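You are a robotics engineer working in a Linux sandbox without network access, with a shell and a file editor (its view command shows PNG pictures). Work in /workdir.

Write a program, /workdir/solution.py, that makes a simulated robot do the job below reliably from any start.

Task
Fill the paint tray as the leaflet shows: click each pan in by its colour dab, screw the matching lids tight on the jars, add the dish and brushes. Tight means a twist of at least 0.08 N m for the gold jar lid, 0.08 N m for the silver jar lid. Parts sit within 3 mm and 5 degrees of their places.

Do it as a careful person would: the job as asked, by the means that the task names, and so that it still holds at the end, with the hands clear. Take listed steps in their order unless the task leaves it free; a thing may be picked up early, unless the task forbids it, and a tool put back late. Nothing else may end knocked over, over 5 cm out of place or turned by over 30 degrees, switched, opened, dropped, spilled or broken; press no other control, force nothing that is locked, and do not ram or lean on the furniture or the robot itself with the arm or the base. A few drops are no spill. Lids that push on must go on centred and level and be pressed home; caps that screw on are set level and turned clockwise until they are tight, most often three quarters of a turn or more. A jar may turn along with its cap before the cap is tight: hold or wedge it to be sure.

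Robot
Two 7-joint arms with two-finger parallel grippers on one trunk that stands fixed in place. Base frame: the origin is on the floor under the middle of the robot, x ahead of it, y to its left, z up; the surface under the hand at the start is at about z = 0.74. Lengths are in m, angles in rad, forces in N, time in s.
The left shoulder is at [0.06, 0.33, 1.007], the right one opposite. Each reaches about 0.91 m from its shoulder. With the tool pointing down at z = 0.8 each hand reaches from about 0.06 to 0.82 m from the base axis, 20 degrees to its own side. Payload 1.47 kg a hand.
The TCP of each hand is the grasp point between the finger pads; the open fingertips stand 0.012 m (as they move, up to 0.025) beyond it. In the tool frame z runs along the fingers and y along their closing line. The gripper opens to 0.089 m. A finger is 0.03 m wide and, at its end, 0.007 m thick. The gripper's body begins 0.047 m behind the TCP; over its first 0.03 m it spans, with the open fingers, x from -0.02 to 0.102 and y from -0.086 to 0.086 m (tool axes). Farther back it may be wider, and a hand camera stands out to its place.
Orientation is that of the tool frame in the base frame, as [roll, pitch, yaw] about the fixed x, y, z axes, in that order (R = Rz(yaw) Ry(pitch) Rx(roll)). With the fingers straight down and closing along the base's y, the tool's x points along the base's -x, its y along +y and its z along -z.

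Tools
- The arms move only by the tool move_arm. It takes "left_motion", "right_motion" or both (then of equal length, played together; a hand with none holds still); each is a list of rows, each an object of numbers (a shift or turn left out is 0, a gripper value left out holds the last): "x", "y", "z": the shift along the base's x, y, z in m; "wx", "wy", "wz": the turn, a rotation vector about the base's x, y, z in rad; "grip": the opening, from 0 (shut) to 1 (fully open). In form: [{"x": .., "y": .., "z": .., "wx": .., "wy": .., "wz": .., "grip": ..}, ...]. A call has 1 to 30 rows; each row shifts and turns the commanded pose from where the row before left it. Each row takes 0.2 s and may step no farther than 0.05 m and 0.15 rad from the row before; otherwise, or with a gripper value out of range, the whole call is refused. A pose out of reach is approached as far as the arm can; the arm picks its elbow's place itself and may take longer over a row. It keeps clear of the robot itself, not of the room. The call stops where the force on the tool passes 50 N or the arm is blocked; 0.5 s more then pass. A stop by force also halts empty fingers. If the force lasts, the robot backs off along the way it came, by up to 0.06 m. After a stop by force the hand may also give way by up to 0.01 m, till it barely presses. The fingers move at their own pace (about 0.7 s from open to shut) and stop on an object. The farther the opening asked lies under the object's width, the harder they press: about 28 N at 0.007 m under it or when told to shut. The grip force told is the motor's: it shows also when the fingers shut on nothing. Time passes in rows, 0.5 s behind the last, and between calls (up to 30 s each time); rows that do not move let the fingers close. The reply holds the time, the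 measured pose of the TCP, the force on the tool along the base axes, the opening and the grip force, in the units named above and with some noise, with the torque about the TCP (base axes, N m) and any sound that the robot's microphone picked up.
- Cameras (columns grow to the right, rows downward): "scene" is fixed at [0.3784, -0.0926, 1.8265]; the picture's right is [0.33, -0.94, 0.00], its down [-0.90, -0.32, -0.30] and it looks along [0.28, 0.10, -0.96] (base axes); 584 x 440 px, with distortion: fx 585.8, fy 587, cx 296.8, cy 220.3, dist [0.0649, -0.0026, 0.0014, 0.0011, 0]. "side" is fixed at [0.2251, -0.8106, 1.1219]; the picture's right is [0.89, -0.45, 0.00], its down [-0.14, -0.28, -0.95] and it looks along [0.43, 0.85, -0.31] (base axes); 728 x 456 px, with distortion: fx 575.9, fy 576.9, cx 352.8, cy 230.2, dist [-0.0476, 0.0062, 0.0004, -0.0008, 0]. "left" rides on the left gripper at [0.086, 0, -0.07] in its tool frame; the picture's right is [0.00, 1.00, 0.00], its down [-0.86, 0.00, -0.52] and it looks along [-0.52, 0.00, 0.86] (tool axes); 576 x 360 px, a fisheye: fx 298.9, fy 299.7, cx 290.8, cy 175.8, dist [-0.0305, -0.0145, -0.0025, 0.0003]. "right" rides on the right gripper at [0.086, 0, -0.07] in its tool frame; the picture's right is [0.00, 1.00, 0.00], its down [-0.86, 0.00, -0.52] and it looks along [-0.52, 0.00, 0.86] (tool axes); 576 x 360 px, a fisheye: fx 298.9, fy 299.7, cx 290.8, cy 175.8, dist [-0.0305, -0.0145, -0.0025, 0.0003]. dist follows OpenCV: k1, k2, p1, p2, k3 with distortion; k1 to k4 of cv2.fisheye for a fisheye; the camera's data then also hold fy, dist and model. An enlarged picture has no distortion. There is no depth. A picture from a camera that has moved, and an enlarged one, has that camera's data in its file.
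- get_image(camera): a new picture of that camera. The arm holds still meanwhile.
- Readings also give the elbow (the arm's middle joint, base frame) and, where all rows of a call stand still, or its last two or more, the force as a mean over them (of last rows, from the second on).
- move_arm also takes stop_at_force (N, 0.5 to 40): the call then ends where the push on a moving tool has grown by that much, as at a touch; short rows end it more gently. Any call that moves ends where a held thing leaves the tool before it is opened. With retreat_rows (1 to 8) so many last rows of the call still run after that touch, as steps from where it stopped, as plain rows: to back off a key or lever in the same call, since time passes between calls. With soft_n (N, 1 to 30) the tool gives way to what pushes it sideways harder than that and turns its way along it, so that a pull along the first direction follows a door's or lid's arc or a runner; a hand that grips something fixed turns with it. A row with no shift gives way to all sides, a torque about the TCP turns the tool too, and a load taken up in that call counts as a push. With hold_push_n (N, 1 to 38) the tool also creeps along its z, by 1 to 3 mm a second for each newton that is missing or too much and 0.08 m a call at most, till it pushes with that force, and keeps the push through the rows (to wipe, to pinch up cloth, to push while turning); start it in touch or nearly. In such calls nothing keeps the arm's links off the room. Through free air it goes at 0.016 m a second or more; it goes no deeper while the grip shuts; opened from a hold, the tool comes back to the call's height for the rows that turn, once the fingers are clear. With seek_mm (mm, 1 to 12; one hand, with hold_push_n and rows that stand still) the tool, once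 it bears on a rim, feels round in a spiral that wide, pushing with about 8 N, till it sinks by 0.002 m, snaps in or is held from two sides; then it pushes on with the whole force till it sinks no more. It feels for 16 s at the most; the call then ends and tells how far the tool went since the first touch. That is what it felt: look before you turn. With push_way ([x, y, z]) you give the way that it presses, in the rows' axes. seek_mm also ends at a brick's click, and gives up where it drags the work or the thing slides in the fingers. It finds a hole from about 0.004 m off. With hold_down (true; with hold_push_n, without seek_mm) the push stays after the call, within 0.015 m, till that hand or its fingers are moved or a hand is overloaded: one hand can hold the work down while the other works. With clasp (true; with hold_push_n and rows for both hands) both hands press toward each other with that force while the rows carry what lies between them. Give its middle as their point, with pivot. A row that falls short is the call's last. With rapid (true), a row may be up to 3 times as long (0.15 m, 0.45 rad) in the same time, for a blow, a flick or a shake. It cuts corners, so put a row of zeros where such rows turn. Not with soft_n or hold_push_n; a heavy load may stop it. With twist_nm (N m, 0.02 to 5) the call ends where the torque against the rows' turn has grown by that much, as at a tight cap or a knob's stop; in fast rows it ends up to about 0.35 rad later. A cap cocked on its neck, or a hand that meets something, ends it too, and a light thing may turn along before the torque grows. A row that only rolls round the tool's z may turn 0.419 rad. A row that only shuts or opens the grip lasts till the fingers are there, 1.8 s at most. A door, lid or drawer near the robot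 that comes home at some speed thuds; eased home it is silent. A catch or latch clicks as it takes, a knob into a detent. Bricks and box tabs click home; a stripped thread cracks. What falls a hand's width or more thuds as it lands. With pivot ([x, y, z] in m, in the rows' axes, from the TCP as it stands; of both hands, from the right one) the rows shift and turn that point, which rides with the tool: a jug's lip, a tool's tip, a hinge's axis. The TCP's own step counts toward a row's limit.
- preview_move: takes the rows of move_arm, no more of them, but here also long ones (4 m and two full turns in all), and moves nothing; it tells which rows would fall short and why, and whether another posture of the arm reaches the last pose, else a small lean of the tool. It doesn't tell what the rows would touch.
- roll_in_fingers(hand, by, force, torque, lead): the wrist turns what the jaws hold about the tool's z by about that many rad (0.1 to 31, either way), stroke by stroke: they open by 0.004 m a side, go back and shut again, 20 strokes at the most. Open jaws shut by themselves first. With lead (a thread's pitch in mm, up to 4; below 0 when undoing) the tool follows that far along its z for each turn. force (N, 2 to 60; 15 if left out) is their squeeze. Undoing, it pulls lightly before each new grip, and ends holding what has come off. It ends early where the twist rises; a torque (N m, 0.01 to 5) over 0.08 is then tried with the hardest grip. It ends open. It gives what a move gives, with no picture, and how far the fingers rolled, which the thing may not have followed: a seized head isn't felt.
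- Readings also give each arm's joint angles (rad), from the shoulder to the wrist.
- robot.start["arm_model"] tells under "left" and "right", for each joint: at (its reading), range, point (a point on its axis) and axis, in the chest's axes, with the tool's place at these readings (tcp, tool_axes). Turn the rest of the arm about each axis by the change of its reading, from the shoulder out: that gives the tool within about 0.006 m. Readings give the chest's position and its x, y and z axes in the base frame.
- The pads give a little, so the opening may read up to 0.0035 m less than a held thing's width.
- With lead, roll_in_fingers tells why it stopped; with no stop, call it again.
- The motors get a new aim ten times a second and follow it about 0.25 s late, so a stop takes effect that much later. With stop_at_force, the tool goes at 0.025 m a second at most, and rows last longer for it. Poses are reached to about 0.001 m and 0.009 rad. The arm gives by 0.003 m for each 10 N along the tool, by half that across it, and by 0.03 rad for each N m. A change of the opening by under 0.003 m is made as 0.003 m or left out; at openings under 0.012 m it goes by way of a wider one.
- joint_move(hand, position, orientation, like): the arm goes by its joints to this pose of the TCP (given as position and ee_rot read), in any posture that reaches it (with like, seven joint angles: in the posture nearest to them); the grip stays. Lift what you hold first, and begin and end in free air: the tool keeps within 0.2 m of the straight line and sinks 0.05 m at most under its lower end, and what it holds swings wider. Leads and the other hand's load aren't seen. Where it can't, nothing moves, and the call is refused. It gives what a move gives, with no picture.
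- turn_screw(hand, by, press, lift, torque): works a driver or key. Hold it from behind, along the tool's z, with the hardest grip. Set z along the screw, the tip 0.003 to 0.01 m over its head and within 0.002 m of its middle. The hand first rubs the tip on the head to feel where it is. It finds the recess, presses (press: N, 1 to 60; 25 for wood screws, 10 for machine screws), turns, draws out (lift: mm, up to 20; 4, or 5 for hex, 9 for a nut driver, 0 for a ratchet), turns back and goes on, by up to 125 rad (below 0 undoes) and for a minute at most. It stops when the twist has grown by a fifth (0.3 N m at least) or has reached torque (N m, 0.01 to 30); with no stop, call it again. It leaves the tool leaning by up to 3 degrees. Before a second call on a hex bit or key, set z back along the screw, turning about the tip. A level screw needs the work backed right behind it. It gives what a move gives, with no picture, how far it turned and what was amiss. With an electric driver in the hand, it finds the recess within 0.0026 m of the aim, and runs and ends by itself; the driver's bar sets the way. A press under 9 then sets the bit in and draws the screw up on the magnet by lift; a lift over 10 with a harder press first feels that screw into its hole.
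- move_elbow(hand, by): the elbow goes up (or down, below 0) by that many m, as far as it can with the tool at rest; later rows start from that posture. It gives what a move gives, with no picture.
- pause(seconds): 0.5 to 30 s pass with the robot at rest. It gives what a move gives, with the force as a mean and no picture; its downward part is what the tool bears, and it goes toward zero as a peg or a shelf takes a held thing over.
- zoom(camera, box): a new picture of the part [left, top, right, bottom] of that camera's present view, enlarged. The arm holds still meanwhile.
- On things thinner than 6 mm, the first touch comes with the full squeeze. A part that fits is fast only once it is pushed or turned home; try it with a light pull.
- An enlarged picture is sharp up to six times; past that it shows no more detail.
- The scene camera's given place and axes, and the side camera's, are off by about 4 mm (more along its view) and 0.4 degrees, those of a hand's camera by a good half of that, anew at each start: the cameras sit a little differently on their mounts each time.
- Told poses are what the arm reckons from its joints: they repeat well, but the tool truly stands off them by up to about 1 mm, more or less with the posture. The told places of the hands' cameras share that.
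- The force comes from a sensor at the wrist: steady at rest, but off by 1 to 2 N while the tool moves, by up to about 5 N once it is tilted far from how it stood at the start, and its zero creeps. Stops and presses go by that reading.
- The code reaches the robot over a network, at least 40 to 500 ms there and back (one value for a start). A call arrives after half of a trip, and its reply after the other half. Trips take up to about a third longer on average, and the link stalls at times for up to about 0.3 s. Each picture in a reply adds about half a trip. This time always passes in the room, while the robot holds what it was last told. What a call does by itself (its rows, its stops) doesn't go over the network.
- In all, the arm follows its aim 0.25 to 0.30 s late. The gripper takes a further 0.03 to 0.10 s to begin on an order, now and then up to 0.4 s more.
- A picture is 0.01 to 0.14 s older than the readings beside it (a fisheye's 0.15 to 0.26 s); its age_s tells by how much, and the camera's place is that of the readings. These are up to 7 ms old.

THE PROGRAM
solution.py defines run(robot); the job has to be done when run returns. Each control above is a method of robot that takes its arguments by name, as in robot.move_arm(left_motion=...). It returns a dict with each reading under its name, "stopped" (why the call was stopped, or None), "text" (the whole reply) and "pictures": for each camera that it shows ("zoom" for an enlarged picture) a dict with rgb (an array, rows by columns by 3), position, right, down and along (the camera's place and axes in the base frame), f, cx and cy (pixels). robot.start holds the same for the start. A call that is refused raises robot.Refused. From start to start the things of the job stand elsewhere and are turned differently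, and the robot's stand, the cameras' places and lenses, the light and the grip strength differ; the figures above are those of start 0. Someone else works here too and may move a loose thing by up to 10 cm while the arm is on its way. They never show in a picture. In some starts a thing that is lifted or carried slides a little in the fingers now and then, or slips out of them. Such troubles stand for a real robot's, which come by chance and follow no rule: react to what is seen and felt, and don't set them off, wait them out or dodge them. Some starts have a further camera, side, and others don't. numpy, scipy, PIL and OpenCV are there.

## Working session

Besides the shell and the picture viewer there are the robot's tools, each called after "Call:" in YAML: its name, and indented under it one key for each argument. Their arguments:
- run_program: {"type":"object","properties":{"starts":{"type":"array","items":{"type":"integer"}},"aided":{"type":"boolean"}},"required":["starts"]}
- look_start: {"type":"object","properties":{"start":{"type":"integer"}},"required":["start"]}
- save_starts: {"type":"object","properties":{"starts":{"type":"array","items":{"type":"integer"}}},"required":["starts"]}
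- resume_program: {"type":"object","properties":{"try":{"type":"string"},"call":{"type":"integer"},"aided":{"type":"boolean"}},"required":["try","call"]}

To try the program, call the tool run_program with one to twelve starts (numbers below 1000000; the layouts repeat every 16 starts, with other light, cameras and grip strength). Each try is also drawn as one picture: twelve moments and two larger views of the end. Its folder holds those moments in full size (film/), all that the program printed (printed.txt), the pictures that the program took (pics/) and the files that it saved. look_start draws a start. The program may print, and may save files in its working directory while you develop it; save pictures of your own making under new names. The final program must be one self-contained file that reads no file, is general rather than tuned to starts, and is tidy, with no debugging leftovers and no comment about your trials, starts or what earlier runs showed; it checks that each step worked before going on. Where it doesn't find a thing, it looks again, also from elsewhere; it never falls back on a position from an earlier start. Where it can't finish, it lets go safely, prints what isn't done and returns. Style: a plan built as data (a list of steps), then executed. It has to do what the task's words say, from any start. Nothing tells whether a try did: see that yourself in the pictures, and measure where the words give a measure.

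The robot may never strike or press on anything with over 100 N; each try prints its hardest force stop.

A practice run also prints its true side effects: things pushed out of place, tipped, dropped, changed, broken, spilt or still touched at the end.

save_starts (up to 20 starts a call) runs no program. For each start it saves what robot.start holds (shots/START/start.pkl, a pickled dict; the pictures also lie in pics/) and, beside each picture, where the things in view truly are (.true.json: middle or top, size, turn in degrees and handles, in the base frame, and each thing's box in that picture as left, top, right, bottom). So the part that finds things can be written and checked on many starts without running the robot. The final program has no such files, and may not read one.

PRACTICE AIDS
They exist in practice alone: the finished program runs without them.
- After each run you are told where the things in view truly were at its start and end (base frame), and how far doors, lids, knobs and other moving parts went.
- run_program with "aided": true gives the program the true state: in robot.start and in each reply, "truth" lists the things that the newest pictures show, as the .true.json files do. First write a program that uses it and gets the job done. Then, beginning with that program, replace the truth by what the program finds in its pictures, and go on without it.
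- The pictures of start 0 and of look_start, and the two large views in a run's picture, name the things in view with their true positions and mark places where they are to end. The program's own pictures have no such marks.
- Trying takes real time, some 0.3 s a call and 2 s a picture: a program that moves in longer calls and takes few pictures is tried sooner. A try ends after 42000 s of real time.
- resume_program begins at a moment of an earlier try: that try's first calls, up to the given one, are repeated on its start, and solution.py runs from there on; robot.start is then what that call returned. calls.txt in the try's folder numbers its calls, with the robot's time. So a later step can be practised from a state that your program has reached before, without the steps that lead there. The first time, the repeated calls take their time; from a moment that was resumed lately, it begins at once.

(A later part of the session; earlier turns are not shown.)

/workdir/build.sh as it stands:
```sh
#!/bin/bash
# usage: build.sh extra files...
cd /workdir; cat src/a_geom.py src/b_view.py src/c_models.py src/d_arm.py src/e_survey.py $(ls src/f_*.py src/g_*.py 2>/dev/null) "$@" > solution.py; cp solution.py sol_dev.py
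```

```bash
cd /workdir; cat src/e_survey.py src/f_plan.py
```

```text
# ---------------------------------------------------------------- the survey

AREA = (0.26, 1.0, -0.78, 0.68)  # the part of the table that is surveyed: x from, to, y from, to
Sighting = namedtuple("Sighting", "kind pose score")


def level_grid(level, pitch=MM):
    """Points of the surveyed area, laid out as seen from above with x up."""
    y, x = np.meshgrid(np.arange(AREA[3], AREA[2], -pitch), np.arange(AREA[1], AREA[0], -pitch))
    return np.dstack([x, y, np.full_like(x, level)])


def overview(link, camera, tiles, mount=Pose()):
    """Joins enlarged pictures into one view of the table, straight down at a millimetre a pixel."""
    whole, points = View(link.picture(camera), mount), level_grid(TABLE)
    uv = whole.project(points)
    seen = whole.contains(uv)
    rgb = whole.read(uv, sharp=True) * seen[..., None]
    low, high = uv[seen].min(0), uv[seen].max(0)
    counts = np.maximum(1, np.round((high - low) / np.sqrt(np.prod(high - low) / tiles))).astype(int)
    for cell in np.ndindex(*counts):
        first, last = low + (high - low) / counts * cell, low + (high - low) / counts * (np.array(cell) + 1)
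        inside = seen & (uv >= first).all(2) & (uv <= last).all(2)
        if inside.mean() > 0.01:
            tile = View(link.picture(camera, [int(v) for v in (*(first - 2), *(last + 3))]), mount)
            sharp = tile.read(tile.project(points), sharp=True)[inside]
            rgb[inside] = sharp * np.median((rgb[inside] + 1) / (sharp + 1), 0)
    eye = whole.camera.p
    return View(dict(rgb=rgb, position=eye, right=(0, -1, 0), down=(-1, 0, 0), along=(0, 0, -1),
                     f=(eye[2] - TABLE) / MM, cx=(AREA[3] - eye[1]) / MM, cy=(AREA[1] - eye[0]) / MM))


def tint(rgb, base=12):
    """Colour without its brightness, and the brightness, both logarithmic."""
    level = np.log(np.asarray(rgb) + base)
    return level - level.mean(-1, keepdims=True), level.mean(-1, keepdims=True)


def colour_gap(a, b):
    (hue_a, light_a), (hue_b, light_b) = tint(a, 45), tint(b, 45)
    return np.sqrt(((hue_a - hue_b) ** 2).sum(-1) + 0.3 * ((light_a - light_b) ** 2).sum(-1))


def foreground(view):
    """Where an overview does not show bare table."""
    seen = ndimage.minimum_filter(view.rgb.max(2), 9) > 0
    hue, light = tint(view.smooth)
    looks = np.dstack([hue, 0.15 * light])
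    wood = np.median(looks[seen], 0)
    bare = (seen & (np.linalg.norm(hue - wood[:3], axis=2) < 0.16)).astype(np.float32)
    total, weight = (cv2.blur(cv2.blur(m, (61, 61)), (61, 61)) for m in (looks * bare[..., None], bare))
    local = (total + 1e-3 * wood) / (weight[..., None] + 1e-3)
    mask = (seen & (np.linalg.norm(looks - local, axis=2) > 0.11)).astype(np.uint8)
    return cv2.morphologyEx(mask, cv2.MORPH_CLOSE, np.ones((4, 4), np.uint8))


def silhouette(view, bodies, margin=0):
    """Mask of the pixels that convex bodies cover, grown by a margin in pixels."""
    mask = np.zeros(view.rgb.shape[:2], np.uint8)
    for body in bodies:
        ring = cv2.convexHull(view.project(body).round().astype(np.int32))
        cv2.fillConvexPoly(mask, ring, 1)
        if margin:
            cv2.polylines(mask, [ring], True, 1, 2 * margin)
    return mask


def find_tray(view):
    """The tray's pose, by its pattern of light floor and dark walls, and how well it fits."""
    pitch = 3 * MM
    pattern = np.ones((200, 310), np.float32)
    for part in TRAY:
        cv2.fillConvexPoly(pattern, cv2.convexHull((part.corners[:, :2] / MM * [1, -1] + [155, 100]).astype(np.int32)), 0)
    pattern = cv2.resize(pattern, (103, 67), interpolation=cv2.INTER_AREA)
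    points = level_grid(TABLE + FLOOR, pitch)
    blue = cv2.GaussianBlur(view.read(view.project(points))[..., 2], (0, 0), 0.7)
    size, best = int(np.hypot(*blue.shape)), (-1.0, None)
    for degrees in range(0, 360, 3):
        turn = cv2.getRotationMatrix2D((blue.shape[1] / 2, blue.shape[0] / 2), -degrees, 1)
        turn[:, 2] += (size - np.array(blue.shape[::-1])) / 2
        scores = cv2.matchTemplate(cv2.warpAffine(blue, turn, (size, size)), pattern - pattern.mean(), cv2.TM_CCORR)
        _, score, _, (u, v) = cv2.minMaxLoc(scores)
        if score > best[0]:
            u, v = cv2.invertAffineTransform(turn) @ [u + 51, v + 33, 1]
            best = (score, Pose.flat(*(points[0, 0] - pitch * np.array([v, u, 0])), np.radians(degrees - 90)))
    return fit(view, TRAY, best[1], reaches=(4, 2, 1))


def find_brushes(view):
    """Poses of the brushes, found by their long blue handles."""
    hue = tint(view.smooth)[0]
    labels, _ = ndimage.label(hue[..., 2] - hue[..., 0] > 0.25)
    points, found = level_grid(TABLE), []
    for k, window in enumerate(ndimage.find_objects(labels)):
        spots = points[window][labels[window] == k + 1]
        if len(spots) < 300 or np.hypot(*labels[window].shape) < 70:
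            continue
        middle = view.lift(spots.mean(0), TABLE + BRUSH_REST + 5 * MM) - 5 * MM * UP
        spread, axes = np.linalg.eigh(np.cov(spots[:, :2].T))
        if spread[0] < (6 * MM) ** 2:
            yaw = np.arctan2(axes[1, 1], axes[0, 1])
            ways = [Pose.flat(*(middle + 22 * MM * heading(a)), a) for a in (yaw, yaw + np.pi)]
            ways = [search(view.crop(way.p, 110), BRUSH.parts, way, 5 * MM, MM) for way in ways]
            pose, support = fit(view, BRUSH.parts, max(ways, key=lambda way: way[1])[0], reaches=(2, 1))
            if support > 0.4:
                found.append(pose)
    return found


def explain(view, mask, spot, kinds, level=TABLE):
    """The part that best accounts for the foreground round a spot."""
    near, best = view.crop(spot, 75), Sighting(None, None, 0.0)
    corner = np.round([view.data["cy"] - near.data["cy"], view.data["cx"] - near.data["cx"]]).astype(int)
    patch = mask[corner[0]:, corner[1]:][:near.rgb.shape[0], :near.rgb.shape[1]]
    for kind in kinds:
        guess = Pose(view.lift(spot, level + kind.size[2] / 2) - kind.size[2] / 2 * UP)
        turns = np.arange(0, 2 * np.pi / kind.turns - 0.01, np.radians(12)) if 5 in kind.free else [0.0]
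        pose = search(near, kind.parts, guess, 9 * MM, 1.5 * MM, turns, count=60)[0]
        pose = fit(near, kind.parts, pose, kind.free, (2, 1), step=MM)[0]
        edges = search(near, kind.parts, pose, 0, MM)[1]
        bodies = [pose(part.corners) for part in kind.parts]
        inner = silhouette(near, bodies) > 0
        ring = silhouette(near, bodies, 6) > silhouette(near, bodies, 2)
        if inner.any() and ring.any():
            score = min(1.0, edges / 0.6) * patch[inner].mean() * (1 - patch[ring].mean())
            best = max(best, Sighting(kind, pose, score), key=lambda sighting: sighting.score)
    return best


def find_leaflet(outline):
    """The leaflet's body, from its outline in an overview: it leans back from its lower edge."""
    ring = cv2.approxPolyDP((outline / MM).astype(np.float32), 5, True)[:, 0] * MM
    k = (np.roll(ring, -1, 0) - ring)[:, 1].argmin()
    left, right = ring[k], ring[(k + 1) % len(ring)]
    foot = Pose.flat(*(left + right) / 2, TABLE, np.arctan2(*(right - left)[::-1]) + np.pi / 2)
    half = np.linalg.norm(right - left) / 2 + 0.01
    return foot([(x, y, z) for x, z in ((0, 0), (0.15, 0.28), (0.3, 0)) for y in (-half, half)])


def find_parts(view, tray):
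    """Sightings of the loose parts on the table, and the bodies of the leaflet and the brush rest."""
    points, fixtures = level_grid(TABLE), {}
    mask = foreground(view) * (1 - silhouette(view, [tray(TRAY_BODY)], 3))
    brushes = find_brushes(view)
    if len(brushes) == 2 and np.linalg.norm(brushes[0].p - brushes[1].p) < 0.06:
        fixtures["rest"] = np.vstack([pose(prism(rect(0, 0, 130, 26), -11, 9)) for pose in brushes])
    mask *= 1 - silhouette(view, [pose(BRUSH.corners) for pose in brushes] + list(fixtures.values()), 3)
    labels, _ = ndimage.label(mask)
    for k in np.flatnonzero(np.bincount(labels.ravel()) > 9000)[1:]:
        outline = footprint(points[labels == k])
        if outline[:, 0].min() > tray.p[0] - 0.05 and 0.3 < np.ptp(outline[:, 1]) < 0.7:
            fixtures["leaflet"] = find_leaflet(outline)
            mask *= 1 - silhouette(view, [np.c_[outline, np.full(len(outline), TABLE)]], 3)
        mask[labels == k] = 0
    mask = ndimage.binary_fill_holes(mask).astype(np.uint8)
    found = [Sighting(BRUSH, pose, 1.0) for pose in brushes]
    todo = mask * (ndimage.minimum_filter(view.rgb.max(2), 31, mode="constant") > 0)
    for _ in range(40):
        depth = cv2.distanceTransform(todo, cv2.DIST_L2, 5)
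        row, column = np.unravel_index(cv2.GaussianBlur(depth, (0, 0), 3).argmax(), depth.shape)
        width = depth[row, column] * 2 * MM
        if width < 9 * MM:
            break
        kinds = [kind for kind in (PAN, LID, JAR, DISH) if 0.4 < width / kind.size[:2].min() < 2]
        sighting = explain(view, mask, points[row, column], kinds)
        cv2.circle(todo, (int(column), int(row)), int(0.75 * width / MM), 0, -1)
        if sighting.score > 0.4:
            found.append(sighting)
            todo *= 1 - silhouette(view, [sighting.pose(sighting.kind.corners)], 3)
    return found, fixtures


# ---------------------------------------------------------------- the plan

Step = namedtuple("Step", "action name kind place shade")  # shade: a colour, or the dab that shows it
Grip = namedtuple("Grip", "hold spin width cost upright")

PAN_NAMES = "white yellow orange red pink purple blue teal green brown grey black".split()
METALS = {"gold": (170, 130, 35), "silver": (150, 150, 150)}
LID_SEAT, CRADLE_SEAT = 25.2, 6.3
SLACK = 6 * MM  # between an open finger and the part that it is about to take
DAB_FACE = prism([(x, y) for x in (-6, -3, 0, 3, 6) for y in (-2, 0, 2)], 0)


def on_tray(x, y, z=0.0):
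    return Pose(np.array([x, y, z]) * MM)


def make_plan():
    """The leaflet's steps, in its order."""
    plan = [Step("click", f"{name} pan", PAN, on_tray(*well), on_tray(*dab))
            for name, well, dab in zip(PAN_NAMES, WELLS, DABS)]
    plan += [Step("seat", f"{metal} jar", JAR, on_tray(*SOCKETS[metal]), METALS[metal]) for metal in METALS]
    plan += [Step("screw", f"{metal} lid", LID, on_tray(*SOCKETS[metal], LID_SEAT), METALS[metal]) for metal in METALS]
    plan += [Step("seat", "dish", DISH, on_tray(*DISH_FRAME), None)]
    plan += [Step("seat", f"{name} brush", BRUSH, on_tray(*cradle, CRADLE_SEAT), None)
             for name, cradle in zip(("first", "second"), CRADLES)]
    return plan


def make_grips(kind):
    """Ways to hold a part. A leaning hand reaches farther, but only to fetch the part nearer."""
    count, grips = {LID: 12, BRUSH: 2}.get(kind, 4), []
    for k in range(count):
        yaw = 2 * np.pi * k / count
        ahead, aside = heading(yaw), heading(yaw + np.pi / 2)
        width = kind.size[0 if count == 4 and k % 2 else 1]
        cost = 0.0 if width == kind.size[1] else 1.0
        for shift in (0, 3 * MM, -3 * MM) if kind is PAN else (0,):
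            hold = tool_pose(shift * ahead + kind.tips * UP, yaw)
            grips.append(Grip(hold, Pose(), width, cost + abs(shift) * 10, True))
        if kind is BRUSH:
            for lean in (-0.25, -0.12, 0.12, 0.25):
                spin = Pose(5 * MM * UP) * Pose.twist([0, 0, 0, lean, 0, 0]) * Pose(-5 * MM * UP)
                grips.append(Grip(hold, spin, width, cost + 3 * abs(lean), True))
            continue
        for lean in np.arange(0.15, 1.0, 0.1):
            tips = min(10.5, 17.5 * np.sin(lean)) * MM * ahead + max(kind.tips, (1.5 + 15 * np.sin(lean)) * MM) * UP
            grips.append(Grip(tool_pose(tips, yaw, -lean * aside), Pose(), width, cost / 2 + 4 * lean, False))
    return grips


GRIPS = {kind: make_grips(kind) for kind in (PAN, JAR, LID, DISH, BRUSH)}
TRAY_SOLID = Solid(TRAY_BODY)
WALL_GRIPS = [tool_pose(np.array([x, y, 2.5]) * MM, yaw + k * np.pi) for k in (0, 1) for x, y, yaw in
              ((98, -96.5, 0), (-57, 96.5, 0), (-151.5, 21, np.pi / 2), (151.5, -5, np.pi / 2))]


class Bench:
    """What is known of the table, and which ways of working it allows."""

    def __init__(self, plan, arms):
        self.plan, self.arms = plan, arms
        self.tray = None
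        self.lying = {}  # the poses of loose parts, by name
        self.placed = set()
        self.fixtures = {}

    def take_in(self, view):
        """Reads an overview; returns the tray's pose in it, the parts not yet placed, and the fixtures."""
        tray, support = find_tray(view)
        if support < 0.45:
            raise Trouble("the tray is not in sight")
        sightings, fixtures = find_parts(view, tray)
        lying = {}
        for kind in GRIPS:
            steps = [step for step in self.plan if step.kind is kind and step.name not in self.placed]
            seen = [sighting for sighting in sightings if sighting.kind is kind]
            if not steps or not seen:
                continue
            colours = np.array([view.colour(sighting.pose(kind.face)) for sighting in seen])
            cost = np.zeros((len(steps), len(seen))) + [0.4 * (1 - s.score) + 0.01 * s.pose.p[0] for s in seen]
            for row, step in zip(cost, steps):
                if step.shade is not None:
                    shade = view.colour(tray(step.shade(DAB_FACE))) if kind is PAN else step.shade
                    row += np.nan_to_num(colour_gap(shade, colours), nan=0.5)
            lying.update({steps[i].name: seen[j].pose for i, j in zip(*linear_sum_assignment(cost)) if cost[i, j] < 0.7})
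        return tray, lying, fixtures

    def parts(self, but=None):
        """Pose and kind of each part whose whereabouts are known."""
        return [(self.tray * step.place if step.name in self.placed else self.lying[step.name], step.kind)
                for step in self.plan if step is not but and (step.name in self.placed or step.name in self.lying)]

    def bodies(self, but=None):
        return [pose(kind.corners) for pose, kind in self.parts(but)]

    def clear_level(self):
        """A level above everything but the leaflet."""
        return max([TABLE + FLOOR + 14 * MM] + [pose.p[2] + kind.size[2] for pose, kind in self.parts()]) + 7 * MM

    def room(self, points, but=None, tray=True):
        """How far some points are from the nearest obstacle."""
        obstacles = [(pose, kind.solid) for pose, kind in self.parts(but) if np.linalg.norm(pose.p - points[0]) < 0.2]
        obstacles += [(Pose(), solid) for solid in self.fixtures.values() if not (but and but.kind is BRUSH)]
        obstacles += [(self.tray, TRAY_SOLID)] * tray
        return min([0.1] + [solid.clearance(pose.inv()(points)) for pose, solid in obstacles])

    def strain(self, arm, tool, width, step, on_table=True):
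        """A cost for bringing a hand down to a pose; infinite if it cannot get there."""
        if not (arm.reaches(tool) and arm.reaches(tool.at_level(TABLE + 0.11))):
            return np.inf
        room = self.room(tool(hand_points(width, SLACK if on_table else 4 * MM)), step, on_table)
        if room < 0.8 * MM:
            return np.inf
        return 0.05 * arm.roll_at(tool) ** 2 + 2 * max(0.0, 1 - room / (4 * MM)) + 0.3 * (not arm.reaches(tool, 0.01))

    def ways_to_take(self, step, pose):
        for arm in self.arms:
            for grip in GRIPS[step.kind]:
                strain = self.strain(arm, pose * grip.spin * grip.hold, grip.width, step)
                if strain < np.inf:
                    yield strain + grip.cost, arm, grip

    def way_to_place(self, step, arm, grip):
        """The cost of placing a part with a grip, and the best of its like-looking places on the tray."""
        places = [step.place * Pose.flat(0, 0, 0, 2 * np.pi * k / step.kind.turns) for k in range(step.kind.turns)]
        return min(((self.strain(arm, self.tray * place * grip.hold, grip.width, step, False), place)
                    for place in places), key=lambda way: way[0]) if grip.upright else (np.inf, None)

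    def direct_way(self, step, pose):
        """The best arm, grip and place for bringing a part from a pose to the tray in one go, if any."""
        best = (np.inf, None)
        for cost, arm, grip in sorted(self.ways_to_take(step, pose), key=lambda way: way[0]):
            if cost < best[0]:
                strain, place = self.way_to_place(step, arm, grip)
                if cost + strain < best[0]:
                    best = (cost + strain, (arm, grip, place))
        return best[1]

    def free_spot(self, step, arm, grip, start, onward=True):
        """A pose on the open table where an arm can set a part down, if need be one to place it from."""
        goal, half = (self.tray * step.place).p, np.linalg.norm(step.kind.size[:2]) / 2
        spots = [np.array([x, y, TABLE]) for x in np.arange(0.33, 0.76, 0.02) for y in np.arange(-0.5, 0.5, 0.02)]
        spots.sort(key=lambda spot: np.linalg.norm(spot - start) + np.linalg.norm(spot - goal) * (1.3 if onward else 0.3))
        for margin in (0.03, 0.012):
            for spot in spots:
                if self.room(spot[None] + 5 * MM * UP, step) < min(half, 0.04) + margin:
                    continue
                poses = [Pose.flat(*spot, arm.bearing(spot) + roll - yaw_and_lean(grip.hold.R)[0])
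                         for roll in (0, 0.8, -0.8, 1.6, -1.6)]
                for pose in poses:
                    if (self.strain(arm, pose * grip.hold, grip.width, step) < 0.3
                            and self.room(pose(step.kind.corners), step) > margin
                            and pose(step.kind.corners)[:, 0].min() > 0.3
                            and (not onward or self.direct_way(step, pose))):
                        return pose
        raise Trouble(f"there is no free spot for the {step.name}")

    def workable(self, tray, spare):
        """Whether each open place of the tray at a pose is in some arm's reach and off the leaflet."""
        for step in self.plan:
            spot = (tray * step.place).p
            if step.name not in self.placed:
                if not any(arm.reaches(tool_pose((*spot[:2], TABLE + 0.085), arm.bearing(spot)), spare) for arm in self.arms):
                    return False
                if "leaflet" in self.fixtures and self.fixtures["leaflet"].clearance(np.array([[*spot[:2], TABLE]])) < 0.055:
                    return False
        return True

    def tray_shift(self):
        """A short way to slide the tray that makes it workable and keeps it off other things."""
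        shifts = [np.array([x, y, 0]) for x in np.arange(-0.2, 0.001, 0.01) for y in np.arange(-0.15, 0.151, 0.01)]
        others = [pose(kind.corners) for pose, kind in self.parts() if pose.p[2] < TABLE + FLOOR - 2 * MM]
        others = np.vstack(others + [solid.corners for solid in self.fixtures.values()] + [[0, 0, 0]])

        def cost(shift):
            swept = footprint(np.vstack([self.tray(TRAY_BODY), self.tray(TRAY_BODY) + shift]))
            return np.linalg.norm(shift) + 3 * max(0.0, 0.015 - outside(swept, others).min())

        shifts = [shift for shift in shifts if (self.tray(TRAY_BODY) + shift)[:, 0].min() > 0.28]
        for shift in sorted(shifts, key=cost):
            if self.workable(self.tray.shifted(shift), 0.008):
                return shift
        raise Trouble("there is no room to bring the tray within reach")
```

```bash
cd /workdir; head -c 29000 src/g_job.py
```

```text
# ---------------------------------------------------------------- the work

TRIES, PATIENCE = 6, 30  # troubles put up with in one step, and in all
CLICK_FORCES = (22, 31, 38, 43, 47)
LID_TORQUE, LID_PITCH = 0.18, 3.0
Load = namedtuple("Load", "step arm grip held support")  # held: the part's pose in the tool's frame


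def fit_in_hand(view, kind, held, free):
    """Fits a held part along some of the tool's axes; returns its pose in the tool's frame and its support."""
    parts = [Part(part.corners @ held.R.T, part.group, weight=part.weight) for part in kind.parts]
    pose, support = fit(view, parts, view.tool * Pose(held.p), free, (2.5, 1.2, 0.6), step=0.6 * MM)
    return view.tool.inv() * pose * Pose(R=held.R), support


class Job:
    """Carries out a plan, step by step."""

    def __init__(self, robot, plan):
        self.link = Link(robot)
        self.arms = [Arm(self.link, side) for side in ("left", "right")]
        self.plan, self.bench = plan, Bench(plan, self.arms)
        self.busy = set(self.arms)  # the arms that are over the table
        self.load, self.patience = None, PATIENCE
        self.known = False  # whether the bench is as last surveyed

    # -- getting about

    def park(self, arm):
        if arm in self.busy:
            side = np.sign(arm.shoulder[1])
            arm.travel(tool_pose([0.22, 0.52 * side, 1.05], -0.5 * side), TABLE + 0.12)
            self.busy.remove(arm)

    def bring(self, arm, goal, level, opening=None):
        """Takes a hand to above a pose, once the other is out of its way."""
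        for other in self.arms:
            if other is not arm:
                self.park(other)
        self.busy.add(arm)
        arm.travel(goal, level, opening)
        arm.raise_elbow()

    def carry(self, goal):
        """Takes the load to above a pose of the tool, just clear of everything."""
        step, arm, grip = self.load[:3]
        self.bring(arm, goal, self.bench.clear_level() + grip.hold(TIP * UP)[2])

    # -- looking

    def survey(self):
        """Finds the tray and the loose parts, with the scene camera and, for what that misses, with the hands'."""
        bench = self.bench
        for arm in self.arms:
            self.park(arm)
        self.known, bench.lying = False, {}
        for arm in (None, *self.arms):
            try:
                tray, lying, fixtures = bench.take_in(self.overlook(arm))
            except Trouble:
                continue
            if not self.known:
                bench.tray, self.known = tray, True
            shift = bench.tray * tray.inv()
            bench.lying = {**{name: shift * pose for name, pose in lying.items()}, **bench.lying}
            bench.fixtures = {**bench.fixtures, **{name: Solid(shift(body)) for name, body in fixtures.items()}}
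            if len(bench.lying) + len(bench.placed) == len(self.plan):
                break
        if not self.known:
            raise Trouble("the tray was not found")
        self.known = False
        self.align()
        self.known = True

    def overlook(self, arm):
        if arm is None:
            return overview(self.link, "scene", 8)
        self.bring(arm, tool_pose([0.6, 0.75 * arm.shoulder[1], 1.1], 0.0, (0, -0.45, 0)), 1.0, JAWS)
        return overview(self.link, arm.side, 4, arm.mount or Pose())

    def view_tray(self, arm, roll, height, span):
        """Looks at the tray with the hand rolled; returns the view and the tray's pose in it."""
        bench = self.bench
        bearing = arm.bearing(bench.tray.p)
        for back in np.arange(0.0, 0.4, 0.02):
            spot = bench.tray.p - back * heading(bearing) - 0.05 * heading(bearing + roll)
            tool = tool_pose((*spot[:2], TABLE + height), arm.bearing(spot) + roll)
            if arm.reaches(tool, 0.02) and bench.room(tool(hand_points(JAWS, 0))) > 0.02:
                break
        self.bring(arm, tool, TABLE + height, JAWS)
        if arm.aim.p[2] > tool.p[2] + MM:
            arm.move(tool)
        view = arm.look((bench.tray.p + spot) / 2, 0.6)
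        return view, self.find_tray_near(view, span)

    def find_tray_near(self, view, span, hide=()):
        """The tray's exact pose in a view from a hand."""
        hide = [*self.bench.bodies(), *hide]
        pose = search(view, TRAY, self.bench.tray, span, max(MM, span / 12), hide=hide)[0]
        pose, support = fit(view, TRAY, pose, (0, 1, 2, 5), (4, 2.5, 1.2, 0.6), hide)
        if support < 0.55 or abs(pose.p[2] - TABLE - FLOOR) > 9 * MM:
            raise Trouble("the tray is not where it was")
        return fit(view, TRAY, pose.at_level(TABLE + FLOOR), reaches=(2.5, 1.2, 0.6), hide=hide)[0]

    def align(self):
        """Moves the survey's findings to where a hand's camera sees the tray."""
        bench, seen = self.bench, self.bench.tray
        arms = sorted(self.arms, key=lambda arm: np.linalg.norm(arm.shoulder - seen.p))
        for arm in arms[::-1]:
            if arm.mount is None:
                self.calibrate(arm)
            elif arm is arms[0]:
                bench.tray = self.view_tray(arm, 0.0, 0.14, 0.024)[1]
        shift = bench.tray * seen.inv()
        bench.lying = {name: shift * pose for name, pose in bench.lying.items()}
        bench.fixtures = {name: Solid(shift(solid.corners)) for name, solid in bench.fixtures.items()}

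    def calibrate(self, arm):
        """Finds how a hand's camera sits on its mount, from views of the tray with the hand turned."""
        bench, outlines = self.bench, []
        for roll, height in ((0.0, 0.16), (2.2, 0.085), (0.8, 0.11), (-0.8, 0.085), (-2.2, 0.1)):
            view, pose = self.view_tray(arm, roll, height, 0.012 if outlines else 0.024)
            if not outlines:
                bench.tray = pose
            pose = fit(view, TRAY, pose, (0, 1, 2, 5), (2, 1), bench.bodies())[0]
            pose = fit(view, TRAY, pose, range(6), (0.8, 0.5), bench.bodies())[0]
            outlines.append(Outline(view, TRAY, pose, bench.bodies()))
            outlines[-1].match(pose, 0.4 * MM)

        def residuals(x):
            tray, mount = bench.tray * Pose.flat(x[6], x[7], 0, x[8]), Pose.twist(x[:6])
            return (np.concatenate([outline.errors(tray, outline.view.told * mount) for outline in outlines]),
                    np.concatenate([outline.strength for outline in outlines]))

        x = np.zeros(9)
        for spread in (10, 2, 0.4):
            x = settle(residuals, x, spread * MM, [0.7] * 6 + [0.0] * 3)
        if np.percentile(np.abs(residuals(x)[0]), 70) > 0.6 * MM:
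            raise Trouble("the views of the tray do not agree")
        arm.mount, bench.tray = Pose.twist(x[:6]), bench.tray * Pose.flat(x[6], x[7], 0, x[8])

    def locate(self, arm, step):
        """The exact pose of a loose part under a hand."""
        kind, guess = step.kind, self.bench.lying[step.name]
        view = arm.look(guess.p, 0.6 if kind is BRUSH else 0.42)
        turns = np.radians([-8, -4, 0, 4, 8]) if 5 in kind.free else [0.0]
        pose = search(view, kind.parts, guess, 14 * MM, MM, turns, count=120)[0]
        pose, support = fit(view, kind.parts, pose, kind.free, (2, 1.2, 0.6), step=0.7 * MM)
        if support < 0.45:
            raise Trouble(f"the {step.name} is not where it was")
        self.bench.lying[step.name] = pose
        return pose

    def look_at_load(self, arm, kind):
        return arm.look(arm.pose(np.array([15, 0, 35]) * MM), 0.6 if kind is BRUSH else 0.5)

    def sits_right(self, view, step, within):
        """Whether a view shows a part in its place."""
        place = self.bench.tray * step.place
        hide = [body for body in self.bench.bodies(step) if body[:, 2].max() > place.p[2] + step.kind.size[2] - MM]
        pose, support = fit(view, step.kind.parts, place, step.kind.free, (2.5, 1.2, 0.7), hide, 0.7 * MM)
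        error = place.inv() * pose
        return support > 0.4 and np.linalg.norm(error.p) < within and abs(error.yaw) < np.radians(4)

    # -- handling

    def take(self, step, arm, grip):
        """Picks a part up and measures how it sits between the fingers."""
        bench, kind = self.bench, step.kind
        tool = bench.lying[step.name] * grip.spin * grip.hold
        level = max(bench.clear_level() + 15 * MM * np.sin(tool.lean), tool(TIP * UP)[2] + 0.03)
        self.bring(arm, tool, level, grip.width + 2 * SLACK)
        if arm.aim.p[2] > level + TIP + 0.01:
            arm.move(tool.at_level(level + TIP))
        pose = self.locate(arm, step) * grip.spin
        tool = pose * grip.hold
        arm.move(tool.at_level(arm.aim.p[2]))
        if arm.feel(tool, 4):
            raise Trouble(f"a finger met something at the {step.name}")
        width = arm.jaws(0)
        if abs(width - grip.width) > 2.5 * MM:
            raise Trouble(f"the fingers did not close on the {step.name} as they should")
        held = Pose(arm.pose.inv()(pose.p) * [1, 0, 1], grip.hold.R.T)
        self.load = Load(step, arm, grip, *fit_in_hand(self.look_at_load(arm, kind), kind, held, (0,)))
        del bench.lying[step.name]

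    def let_go(self, slack):
        """Opens the fingers and lifts them clear."""
        step, arm, grip, held, _ = self.load
        pose = arm.pose * held
        arm.jaws(grip.width + 2 * slack)
        self.load = None
        arm.rise(step.kind.size[2] + 0.02)
        return pose

    def set_down(self, spot):
        """Puts the load on the table."""
        step, arm, grip, held, _ = self.load
        tool = spot * grip.hold
        self.carry(tool)
        arm.feel(tool.shifted(0.012 * UP), 4) or arm.feel(tool.shifted(-4 * MM * UP), 3, 0.01)
        pose = self.let_go(SLACK)
        self.bench.lying[step.name] = Pose.flat(*pose.p[:2], TABLE, pose.yaw)

    def relay(self, step):
        """Moves a part to where an arm can take it to its place."""
        bench = self.bench
        start = bench.lying[step.name]
        ways = list(bench.ways_to_take(step, start))
        if not ways:
            raise Trouble(f"no hand can get at the {step.name}")
        _, arm, grip = min(ways, key=lambda way: way[0])
        spot = bench.free_spot(step, arm, grip, start.p)
        self.take(step, arm, grip)
        self.set_down(spot)

    def slide_tray(self):
        """Draws the tray nearer by its wall."""
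        bench = self.bench
        shift = bench.tray_shift()

        def cost(way):
            arm, hold = way
            tool = bench.tray * hold
            strain = sum(bench.strain(arm, tool.shifted(k * shift), 0.007, None, False) for k in (0, 1))
            return strain + 10 * abs(np.cross(tool.p - bench.tray.p, shift)[2]) / np.linalg.norm(shift)

        arm, hold = way = min(((arm, hold) for arm in self.arms for hold in WALL_GRIPS), key=cost)
        if cost(way) == np.inf:
            raise Trouble("no hand can get at the tray's wall")
        self.bring(arm, bench.tray * hold, bench.clear_level() + 0.02, 0.017)
        arm.move((bench.tray * hold).at_level(bench.clear_level() + 0.02 + TIP))
        bench.tray = self.find_tray_near(arm.look((bench.tray * hold)(TIP * UP), 0.6), 8 * MM)
        arm.move((bench.tray * hold).at_level(arm.aim.p[2]))
        if arm.feel(bench.tray * hold, 4) or abs(arm.jaws(0) - 7 * MM) > 2.5 * MM:
            raise Trouble("the fingers did not get hold of the tray's wall")
        arm.feel(arm.aim.shifted(shift * (1 + 3 * MM / np.linalg.norm(shift))), 25)
        arm.jaws(0.017)
        arm.rise(0.05)
        self.known = False

    def aim_load(self, place):
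        """Looks at the load and the tray; returns the tool's pose that has the load in its place."""
        step, arm, grip, held, support = self.load
        view = self.look_at_load(arm, step.kind)
        now, still = fit_in_hand(view, step.kind, held, (0,))
        if still < min(0.45, support - 0.15) or abs(now.p[0] - held.p[0]) > 0.7 * MM:
            raise Trouble(f"the {step.name} has slid in the fingers")
        self.bench.tray = self.find_tray_near(view, 6 * MM, [(view.tool * held)(step.kind.corners)])
        return self.bench.tray * place * held.inv()

    def touch_down(self, goal, hover, force):
        """Lets the load sink toward a pose until it touches; returns how far above the pose that is."""
        arm = self.load.arm
        above = goal.shifted(hover * UP)
        arm.move(above.at_level(arm.aim.p[2]))
        if not arm.feel(above, 4):
            miss = (above.p - arm.pose.p) * [1, 1, 0]
            arm.feel(arm.aim.shifted(0.7 * miss - 3 * MM * UP), force)
            arm.feel(arm.aim.at_level(goal.p[2] - 6 * MM), force, 0.01)
        return arm.pose.p[2] - goal.p[2]

    def lower(self, place, within, force):
        """Lets the load down into its place, where it should come to rest within a height of its seat."""
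        step, arm = self.load[:2]
        for shift in (0.0, 0.8 * MM, -0.8 * MM):
            goal = self.aim_load(place) * Pose((shift, 0, 0))
            if self.touch_down(goal, (15 if step.kind in (JAR, BRUSH) else 10) * MM, force) < within:
                return
            arm.rise(0.015)
        raise Trouble(f"the {step.name} does not go into its place")

    # -- the actions of the plan

    def click(self, place):
        step, arm = self.load[:2]
        self.link.heard = ""
        self.lower(place, 2.1 * MM, 5)
        self.let_go(3.5 * MM)
        tips = tool_pose((self.bench.tray * place)(PAN.size[2] * UP), yaw_and_lean(arm.aim.R)[0])
        if "snap" not in self.link.heard:
            arm.move(tips.at_level(arm.aim.p[2]), opening=0.0)
            if arm.feel(tips.shifted(5 * MM * UP), 4) or arm.feel(tips.shifted(-6 * MM * UP), 3, 0.01):
                arm.press(CLICK_FORCES, lambda: "snap" in self.link.heard)
            arm.move(tips.shifted(0.025 * UP))
            arm.jaws(0.045)
        if "snap" not in self.link.heard:
            raise Trouble(f"the {step.name} did not click")

    def seat(self, place):
        self.lower(place, 1.8 * MM, 6)
        self.let_go(4 * MM)

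    def screw(self, place):
        step, arm = self.load[:2]
        goal = self.aim_load(place)
        self.touch_down(goal, 15 * MM, 3)
        arm.feel(arm.aim.at_level(goal.p[2] - 3 * MM), 4, 0.005)
        turned = 0.0
        while turned < 20:
            reply = self.link.call("roll_in_fingers", hand=arm.side, by=12.0, force=25, torque=LID_TORQUE, lead=LID_PITCH)
            turned += reply["fingers rolled"]
            if reply["stopped"]:
                break
        arm.resume()
        self.let_go(SLACK)
        if "torque asked for" not in str(reply["stopped"]) or turned < 4:
            raise Trouble(f"the {step.name} did not run tight")

    # -- carrying out the plan

    def perform(self, step):
        bench = self.bench
        if not self.known or step.name not in bench.lying:
            self.survey()
        if not bench.workable(bench.tray, 0.0):
            self.slide_tray()
            self.survey()
        if step.name not in bench.lying:
            raise Trouble(f"the {step.name} was not found")
        way = bench.direct_way(step, bench.lying[step.name])
        if way is None:
            self.relay(step)
            way = bench.direct_way(step, bench.lying[step.name])
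        if way is None:
            raise Trouble(f"no hand can bring the {step.name} to its place")
        arm, grip, place = way
        self.take(step, arm, grip)
        self.carry(bench.tray * place * grip.hold)
        getattr(self, step.action)(place)
        bench.placed.add(step.name)
        view = arm.look((bench.tray * place).p, 0.6)
        bench.tray = self.find_tray_near(view, 6 * MM)
        if not self.sits_right(view, step, 2.5 * MM):
            bench.placed.remove(step.name)
            raise Trouble(f"the {step.name} does not sit right")

    def recover(self):
        """Frees the hands after a trouble, so that the table can be surveyed anew."""
        self.known = False
        if self.load and self.load.arm.width < self.load.grip.width / 2:
            self.load = None
        for arm in self.busy:
            if not self.load:
                arm.jaws(arm.width + 2 * SLACK)
            arm.rise(0.03)
        if self.load:
            step, arm, grip = self.load[:3]
            self.set_down(self.bench.free_spot(step, arm, grip, arm.pose.p, onward=False))

    def attempt(self, step):
        for _ in range(min(TRIES, self.patience)):
            try:
                return self.perform(step)
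            except Trouble as trouble:
                self.patience -= 1
                print(f"{step.name}: {trouble}")
            try:
                self.recover()
            except Trouble as trouble:
                print(f"{step.name}: {trouble}")

    def execute(self):
        for step in self.plan:
            self.attempt(step)
        for arm in self.arms:
            self.park(arm)
        print("not done:", [step.name for step in self.plan if step.name not in self.bench.placed])


def run(robot):
    Job(robot, make_plan()).execute()
```

```bash
cd /workdir; tail -c +29001 src/g_job.py; cat src/devlog.py; cat lg.sh
```

```text
import pickle, time, functools
_LOG = open('log.txt', 'w'); _PICS = []
def log(*a): _print(*a, file=_LOG, flush=True)
_print = print
def print(*a):
    _print(*a); log('PRINT', *a)
    if _JOB:
        j = _JOB[0]; t = lambda p: None if p is None else (p.p, p.R)
        pickle.dump(dict(tray=t(j.bench.tray), lying={k: t(v) for k, v in j.bench.lying.items()}, placed=j.bench.placed, fixtures={k: v.corners for k, v in j.bench.fixtures.items()},
                         mounts=[t(a.mount) for a in j.arms], offsets=[a.offsets for a in j.arms], busy=[a.side for a in j.busy],
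                         load=j.load and (j.load.step.name, j.load.arm.side, GRIPS[j.load.step.kind].index(j.load.grip), t(j.load.held), j.load.support)), open('state_%d.pkl' % _N[0], 'wb'))
_call = Link.call; _picture = Link.picture; _N = [0]
def _c(self, name, **k):
    _N[0] += 1
    try: r = _call(self, name, **k)
    except Trouble as e: log('REFUSED', e); raise
    h = 'left' if 'left_motion' in k or k.get('hand') == 'left' else 'right'
    extra = [l for l in r['text'].split('\n') if not l.startswith(('left_', 'right_', 'clock', 'chest', 'left joints', 'right joints', 'stops so far', 'truth'))]
    log('  c%d %.1f %s %s n=%d %s' % (_N[0], r['clock'], name[:4], h[0], len(k.get(h + '_motion', [])), ' '.join('%s=%s' % (a[:5], b) for a, b in k.items() if 'motion' not in a and a != 'hand')),
        r[h + '_position'], np.round(np.r_[yaw_and_lean(Rot.from_euler('xyz', r[h + '_ee_rot']).as_matrix())[0], Pose(R=Rot.from_euler('xyz', r[h + '_ee_rot']).as_matrix()).lean], 3), 'F', r[h + '_ft_force'], 'w', r[h + '_gripper_width'], r[h + '_grip_force'], 'j7 %.1f el %.2f' % (r[h + '_joint angles'][6], r[h + '_elbow'][2]), *[e.replace('the force on the tool changed by as much as was asked','FORCE').replace("; the commanded pose now lies on the row's line, as far along as the tool got",'').replace('stopped in row','stop') for e in extra])
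    return r
def _p(self, camera, box=None):
    _N[0] += 1
    p = _picture(self, camera, box); log('  c%d pic %s' % (_N[0], camera))
    q = dict(p); q['cam'] = camera; q['state'] = {k: v for k, v in self.reply.items() if k not in ('pictures', 'text', 'arm_model')}
    q['rgb'] = cv2.imencode('.jpg', np.ascontiguousarray(p['rgb']), [1, 95])[1]; q['n'] = _N[0]; q['offsets'] = {a.side: np.mean(a.offsets, 0) for a in _JOB[0].arms if a.offsets} if _JOB else {}; q['mounts'] = {a.side: (a.mount.p, a.mount.R) for a in _JOB[0].arms if a.mount} if _JOB else {}
    with open('pics.pkl', 'ab') as f: pickle.dump(q, f)
    return p
Link.call = _c; Link.picture = _p
_JOB = []
PATIENCE = 4
def _fmt(x):
    if isinstance(x, Pose): return '<%.1f %.1f %.1f|%.1f %.1f>' % (*(x.p / MM), np.degrees(x.yaw), np.degrees(x.lean))
    if isinstance(x, Step): return x.name
    if isinstance(x, Arm): return x.side
    if isinstance(x, Grip): return 'grip%s' % _fmt(x.hold)
    if isinstance(x, (float, np.floating)): return '%.4f' % x
    if isinstance(x, (bool, np.bool_, int, str)): return str(x)
    if isinstance(x, tuple) and len(x) < 5: return '(' + ' '.join(filter(None, map(_fmt, x))) + ')'
    if isinstance(x, np.ndarray) and x.size < 4: return str(x.round(4))
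    return ''
def _trace(owner, name, before=False):
    f = owner[name] if isinstance(owner, dict) else getattr(owner, name)
    def g(*a, **k):
        if a and isinstance(a[0], Job): _JOB[:] = [a[0]]
        if before: log(name.upper(), *filter(None, map(_fmt, a)))
        t = time.time(); r = f(*a, **k)
        if not before: log(name, *filter(None, map(_fmt, a[:2])), '->', _fmt(r), '[%.0fs]' % (time.time() - t) if time.time() - t > 8 else '')
        return r
    if isinstance(owner, dict): owner[name] = g
    else: setattr(owner, name, g)
for _n in ('perform', 'survey', 'take', 'relay', 'set_down', 'recover', 'slide_tray'): _trace(Job, _n, True)
for _n in ('touch_down', 'sits_right'): _trace(Job, _n)
for _n in ('free_spot', 'tray_shift'): _trace(Bench, _n)
_trace(globals(), 'fit_in_hand')
_fit = fit; _DEPTH = [0]
def fit(view, parts, pose, *a, **k):
    r = _fit(view, parts, pose, *a, **k)
    import sys
    who = sys._getframe(1).f_code.co_name
    if who in ('find_tray_near', 'locate', 'sits_right', 'find_tray'): log('   fit', who, _fmt(r[0]), 'moved', _fmt(pose.inv() * r[0]) if who == 'sits_right' else '', '%.2f' % r[1])
    return r
_cal = Job.calibrate
def _calibrate(self, arm): _cal(self, arm); log('mount', arm.side, _fmt(arm.mount), 'tray', _fmt(self.bench.tray))
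Job.calibrate = _calibrate
#!/bin/bash
# lg.sh run from to [max]
awk "/$2/{f=1} /$3/{if(f&&g)exit} f{print; g=1}" runs/$1/log.txt | grep -vE "pic scene|find_tray |n=[12] +\[" | sed -E 's/j7 [-0-9.]+ el [0-9.]+//; s/ +/ /g; s/move //; s/\((left|right) hand\)//' | cut -c1-170 | head -${4:-40}
```

```bash
cd /workdir; ./build.sh src/devlog.py; python -c "import solution" ; ls runs | tail -3; rm -f log.txt pics.pkl
```

```text
022_start18
022_start19
023_start19
```

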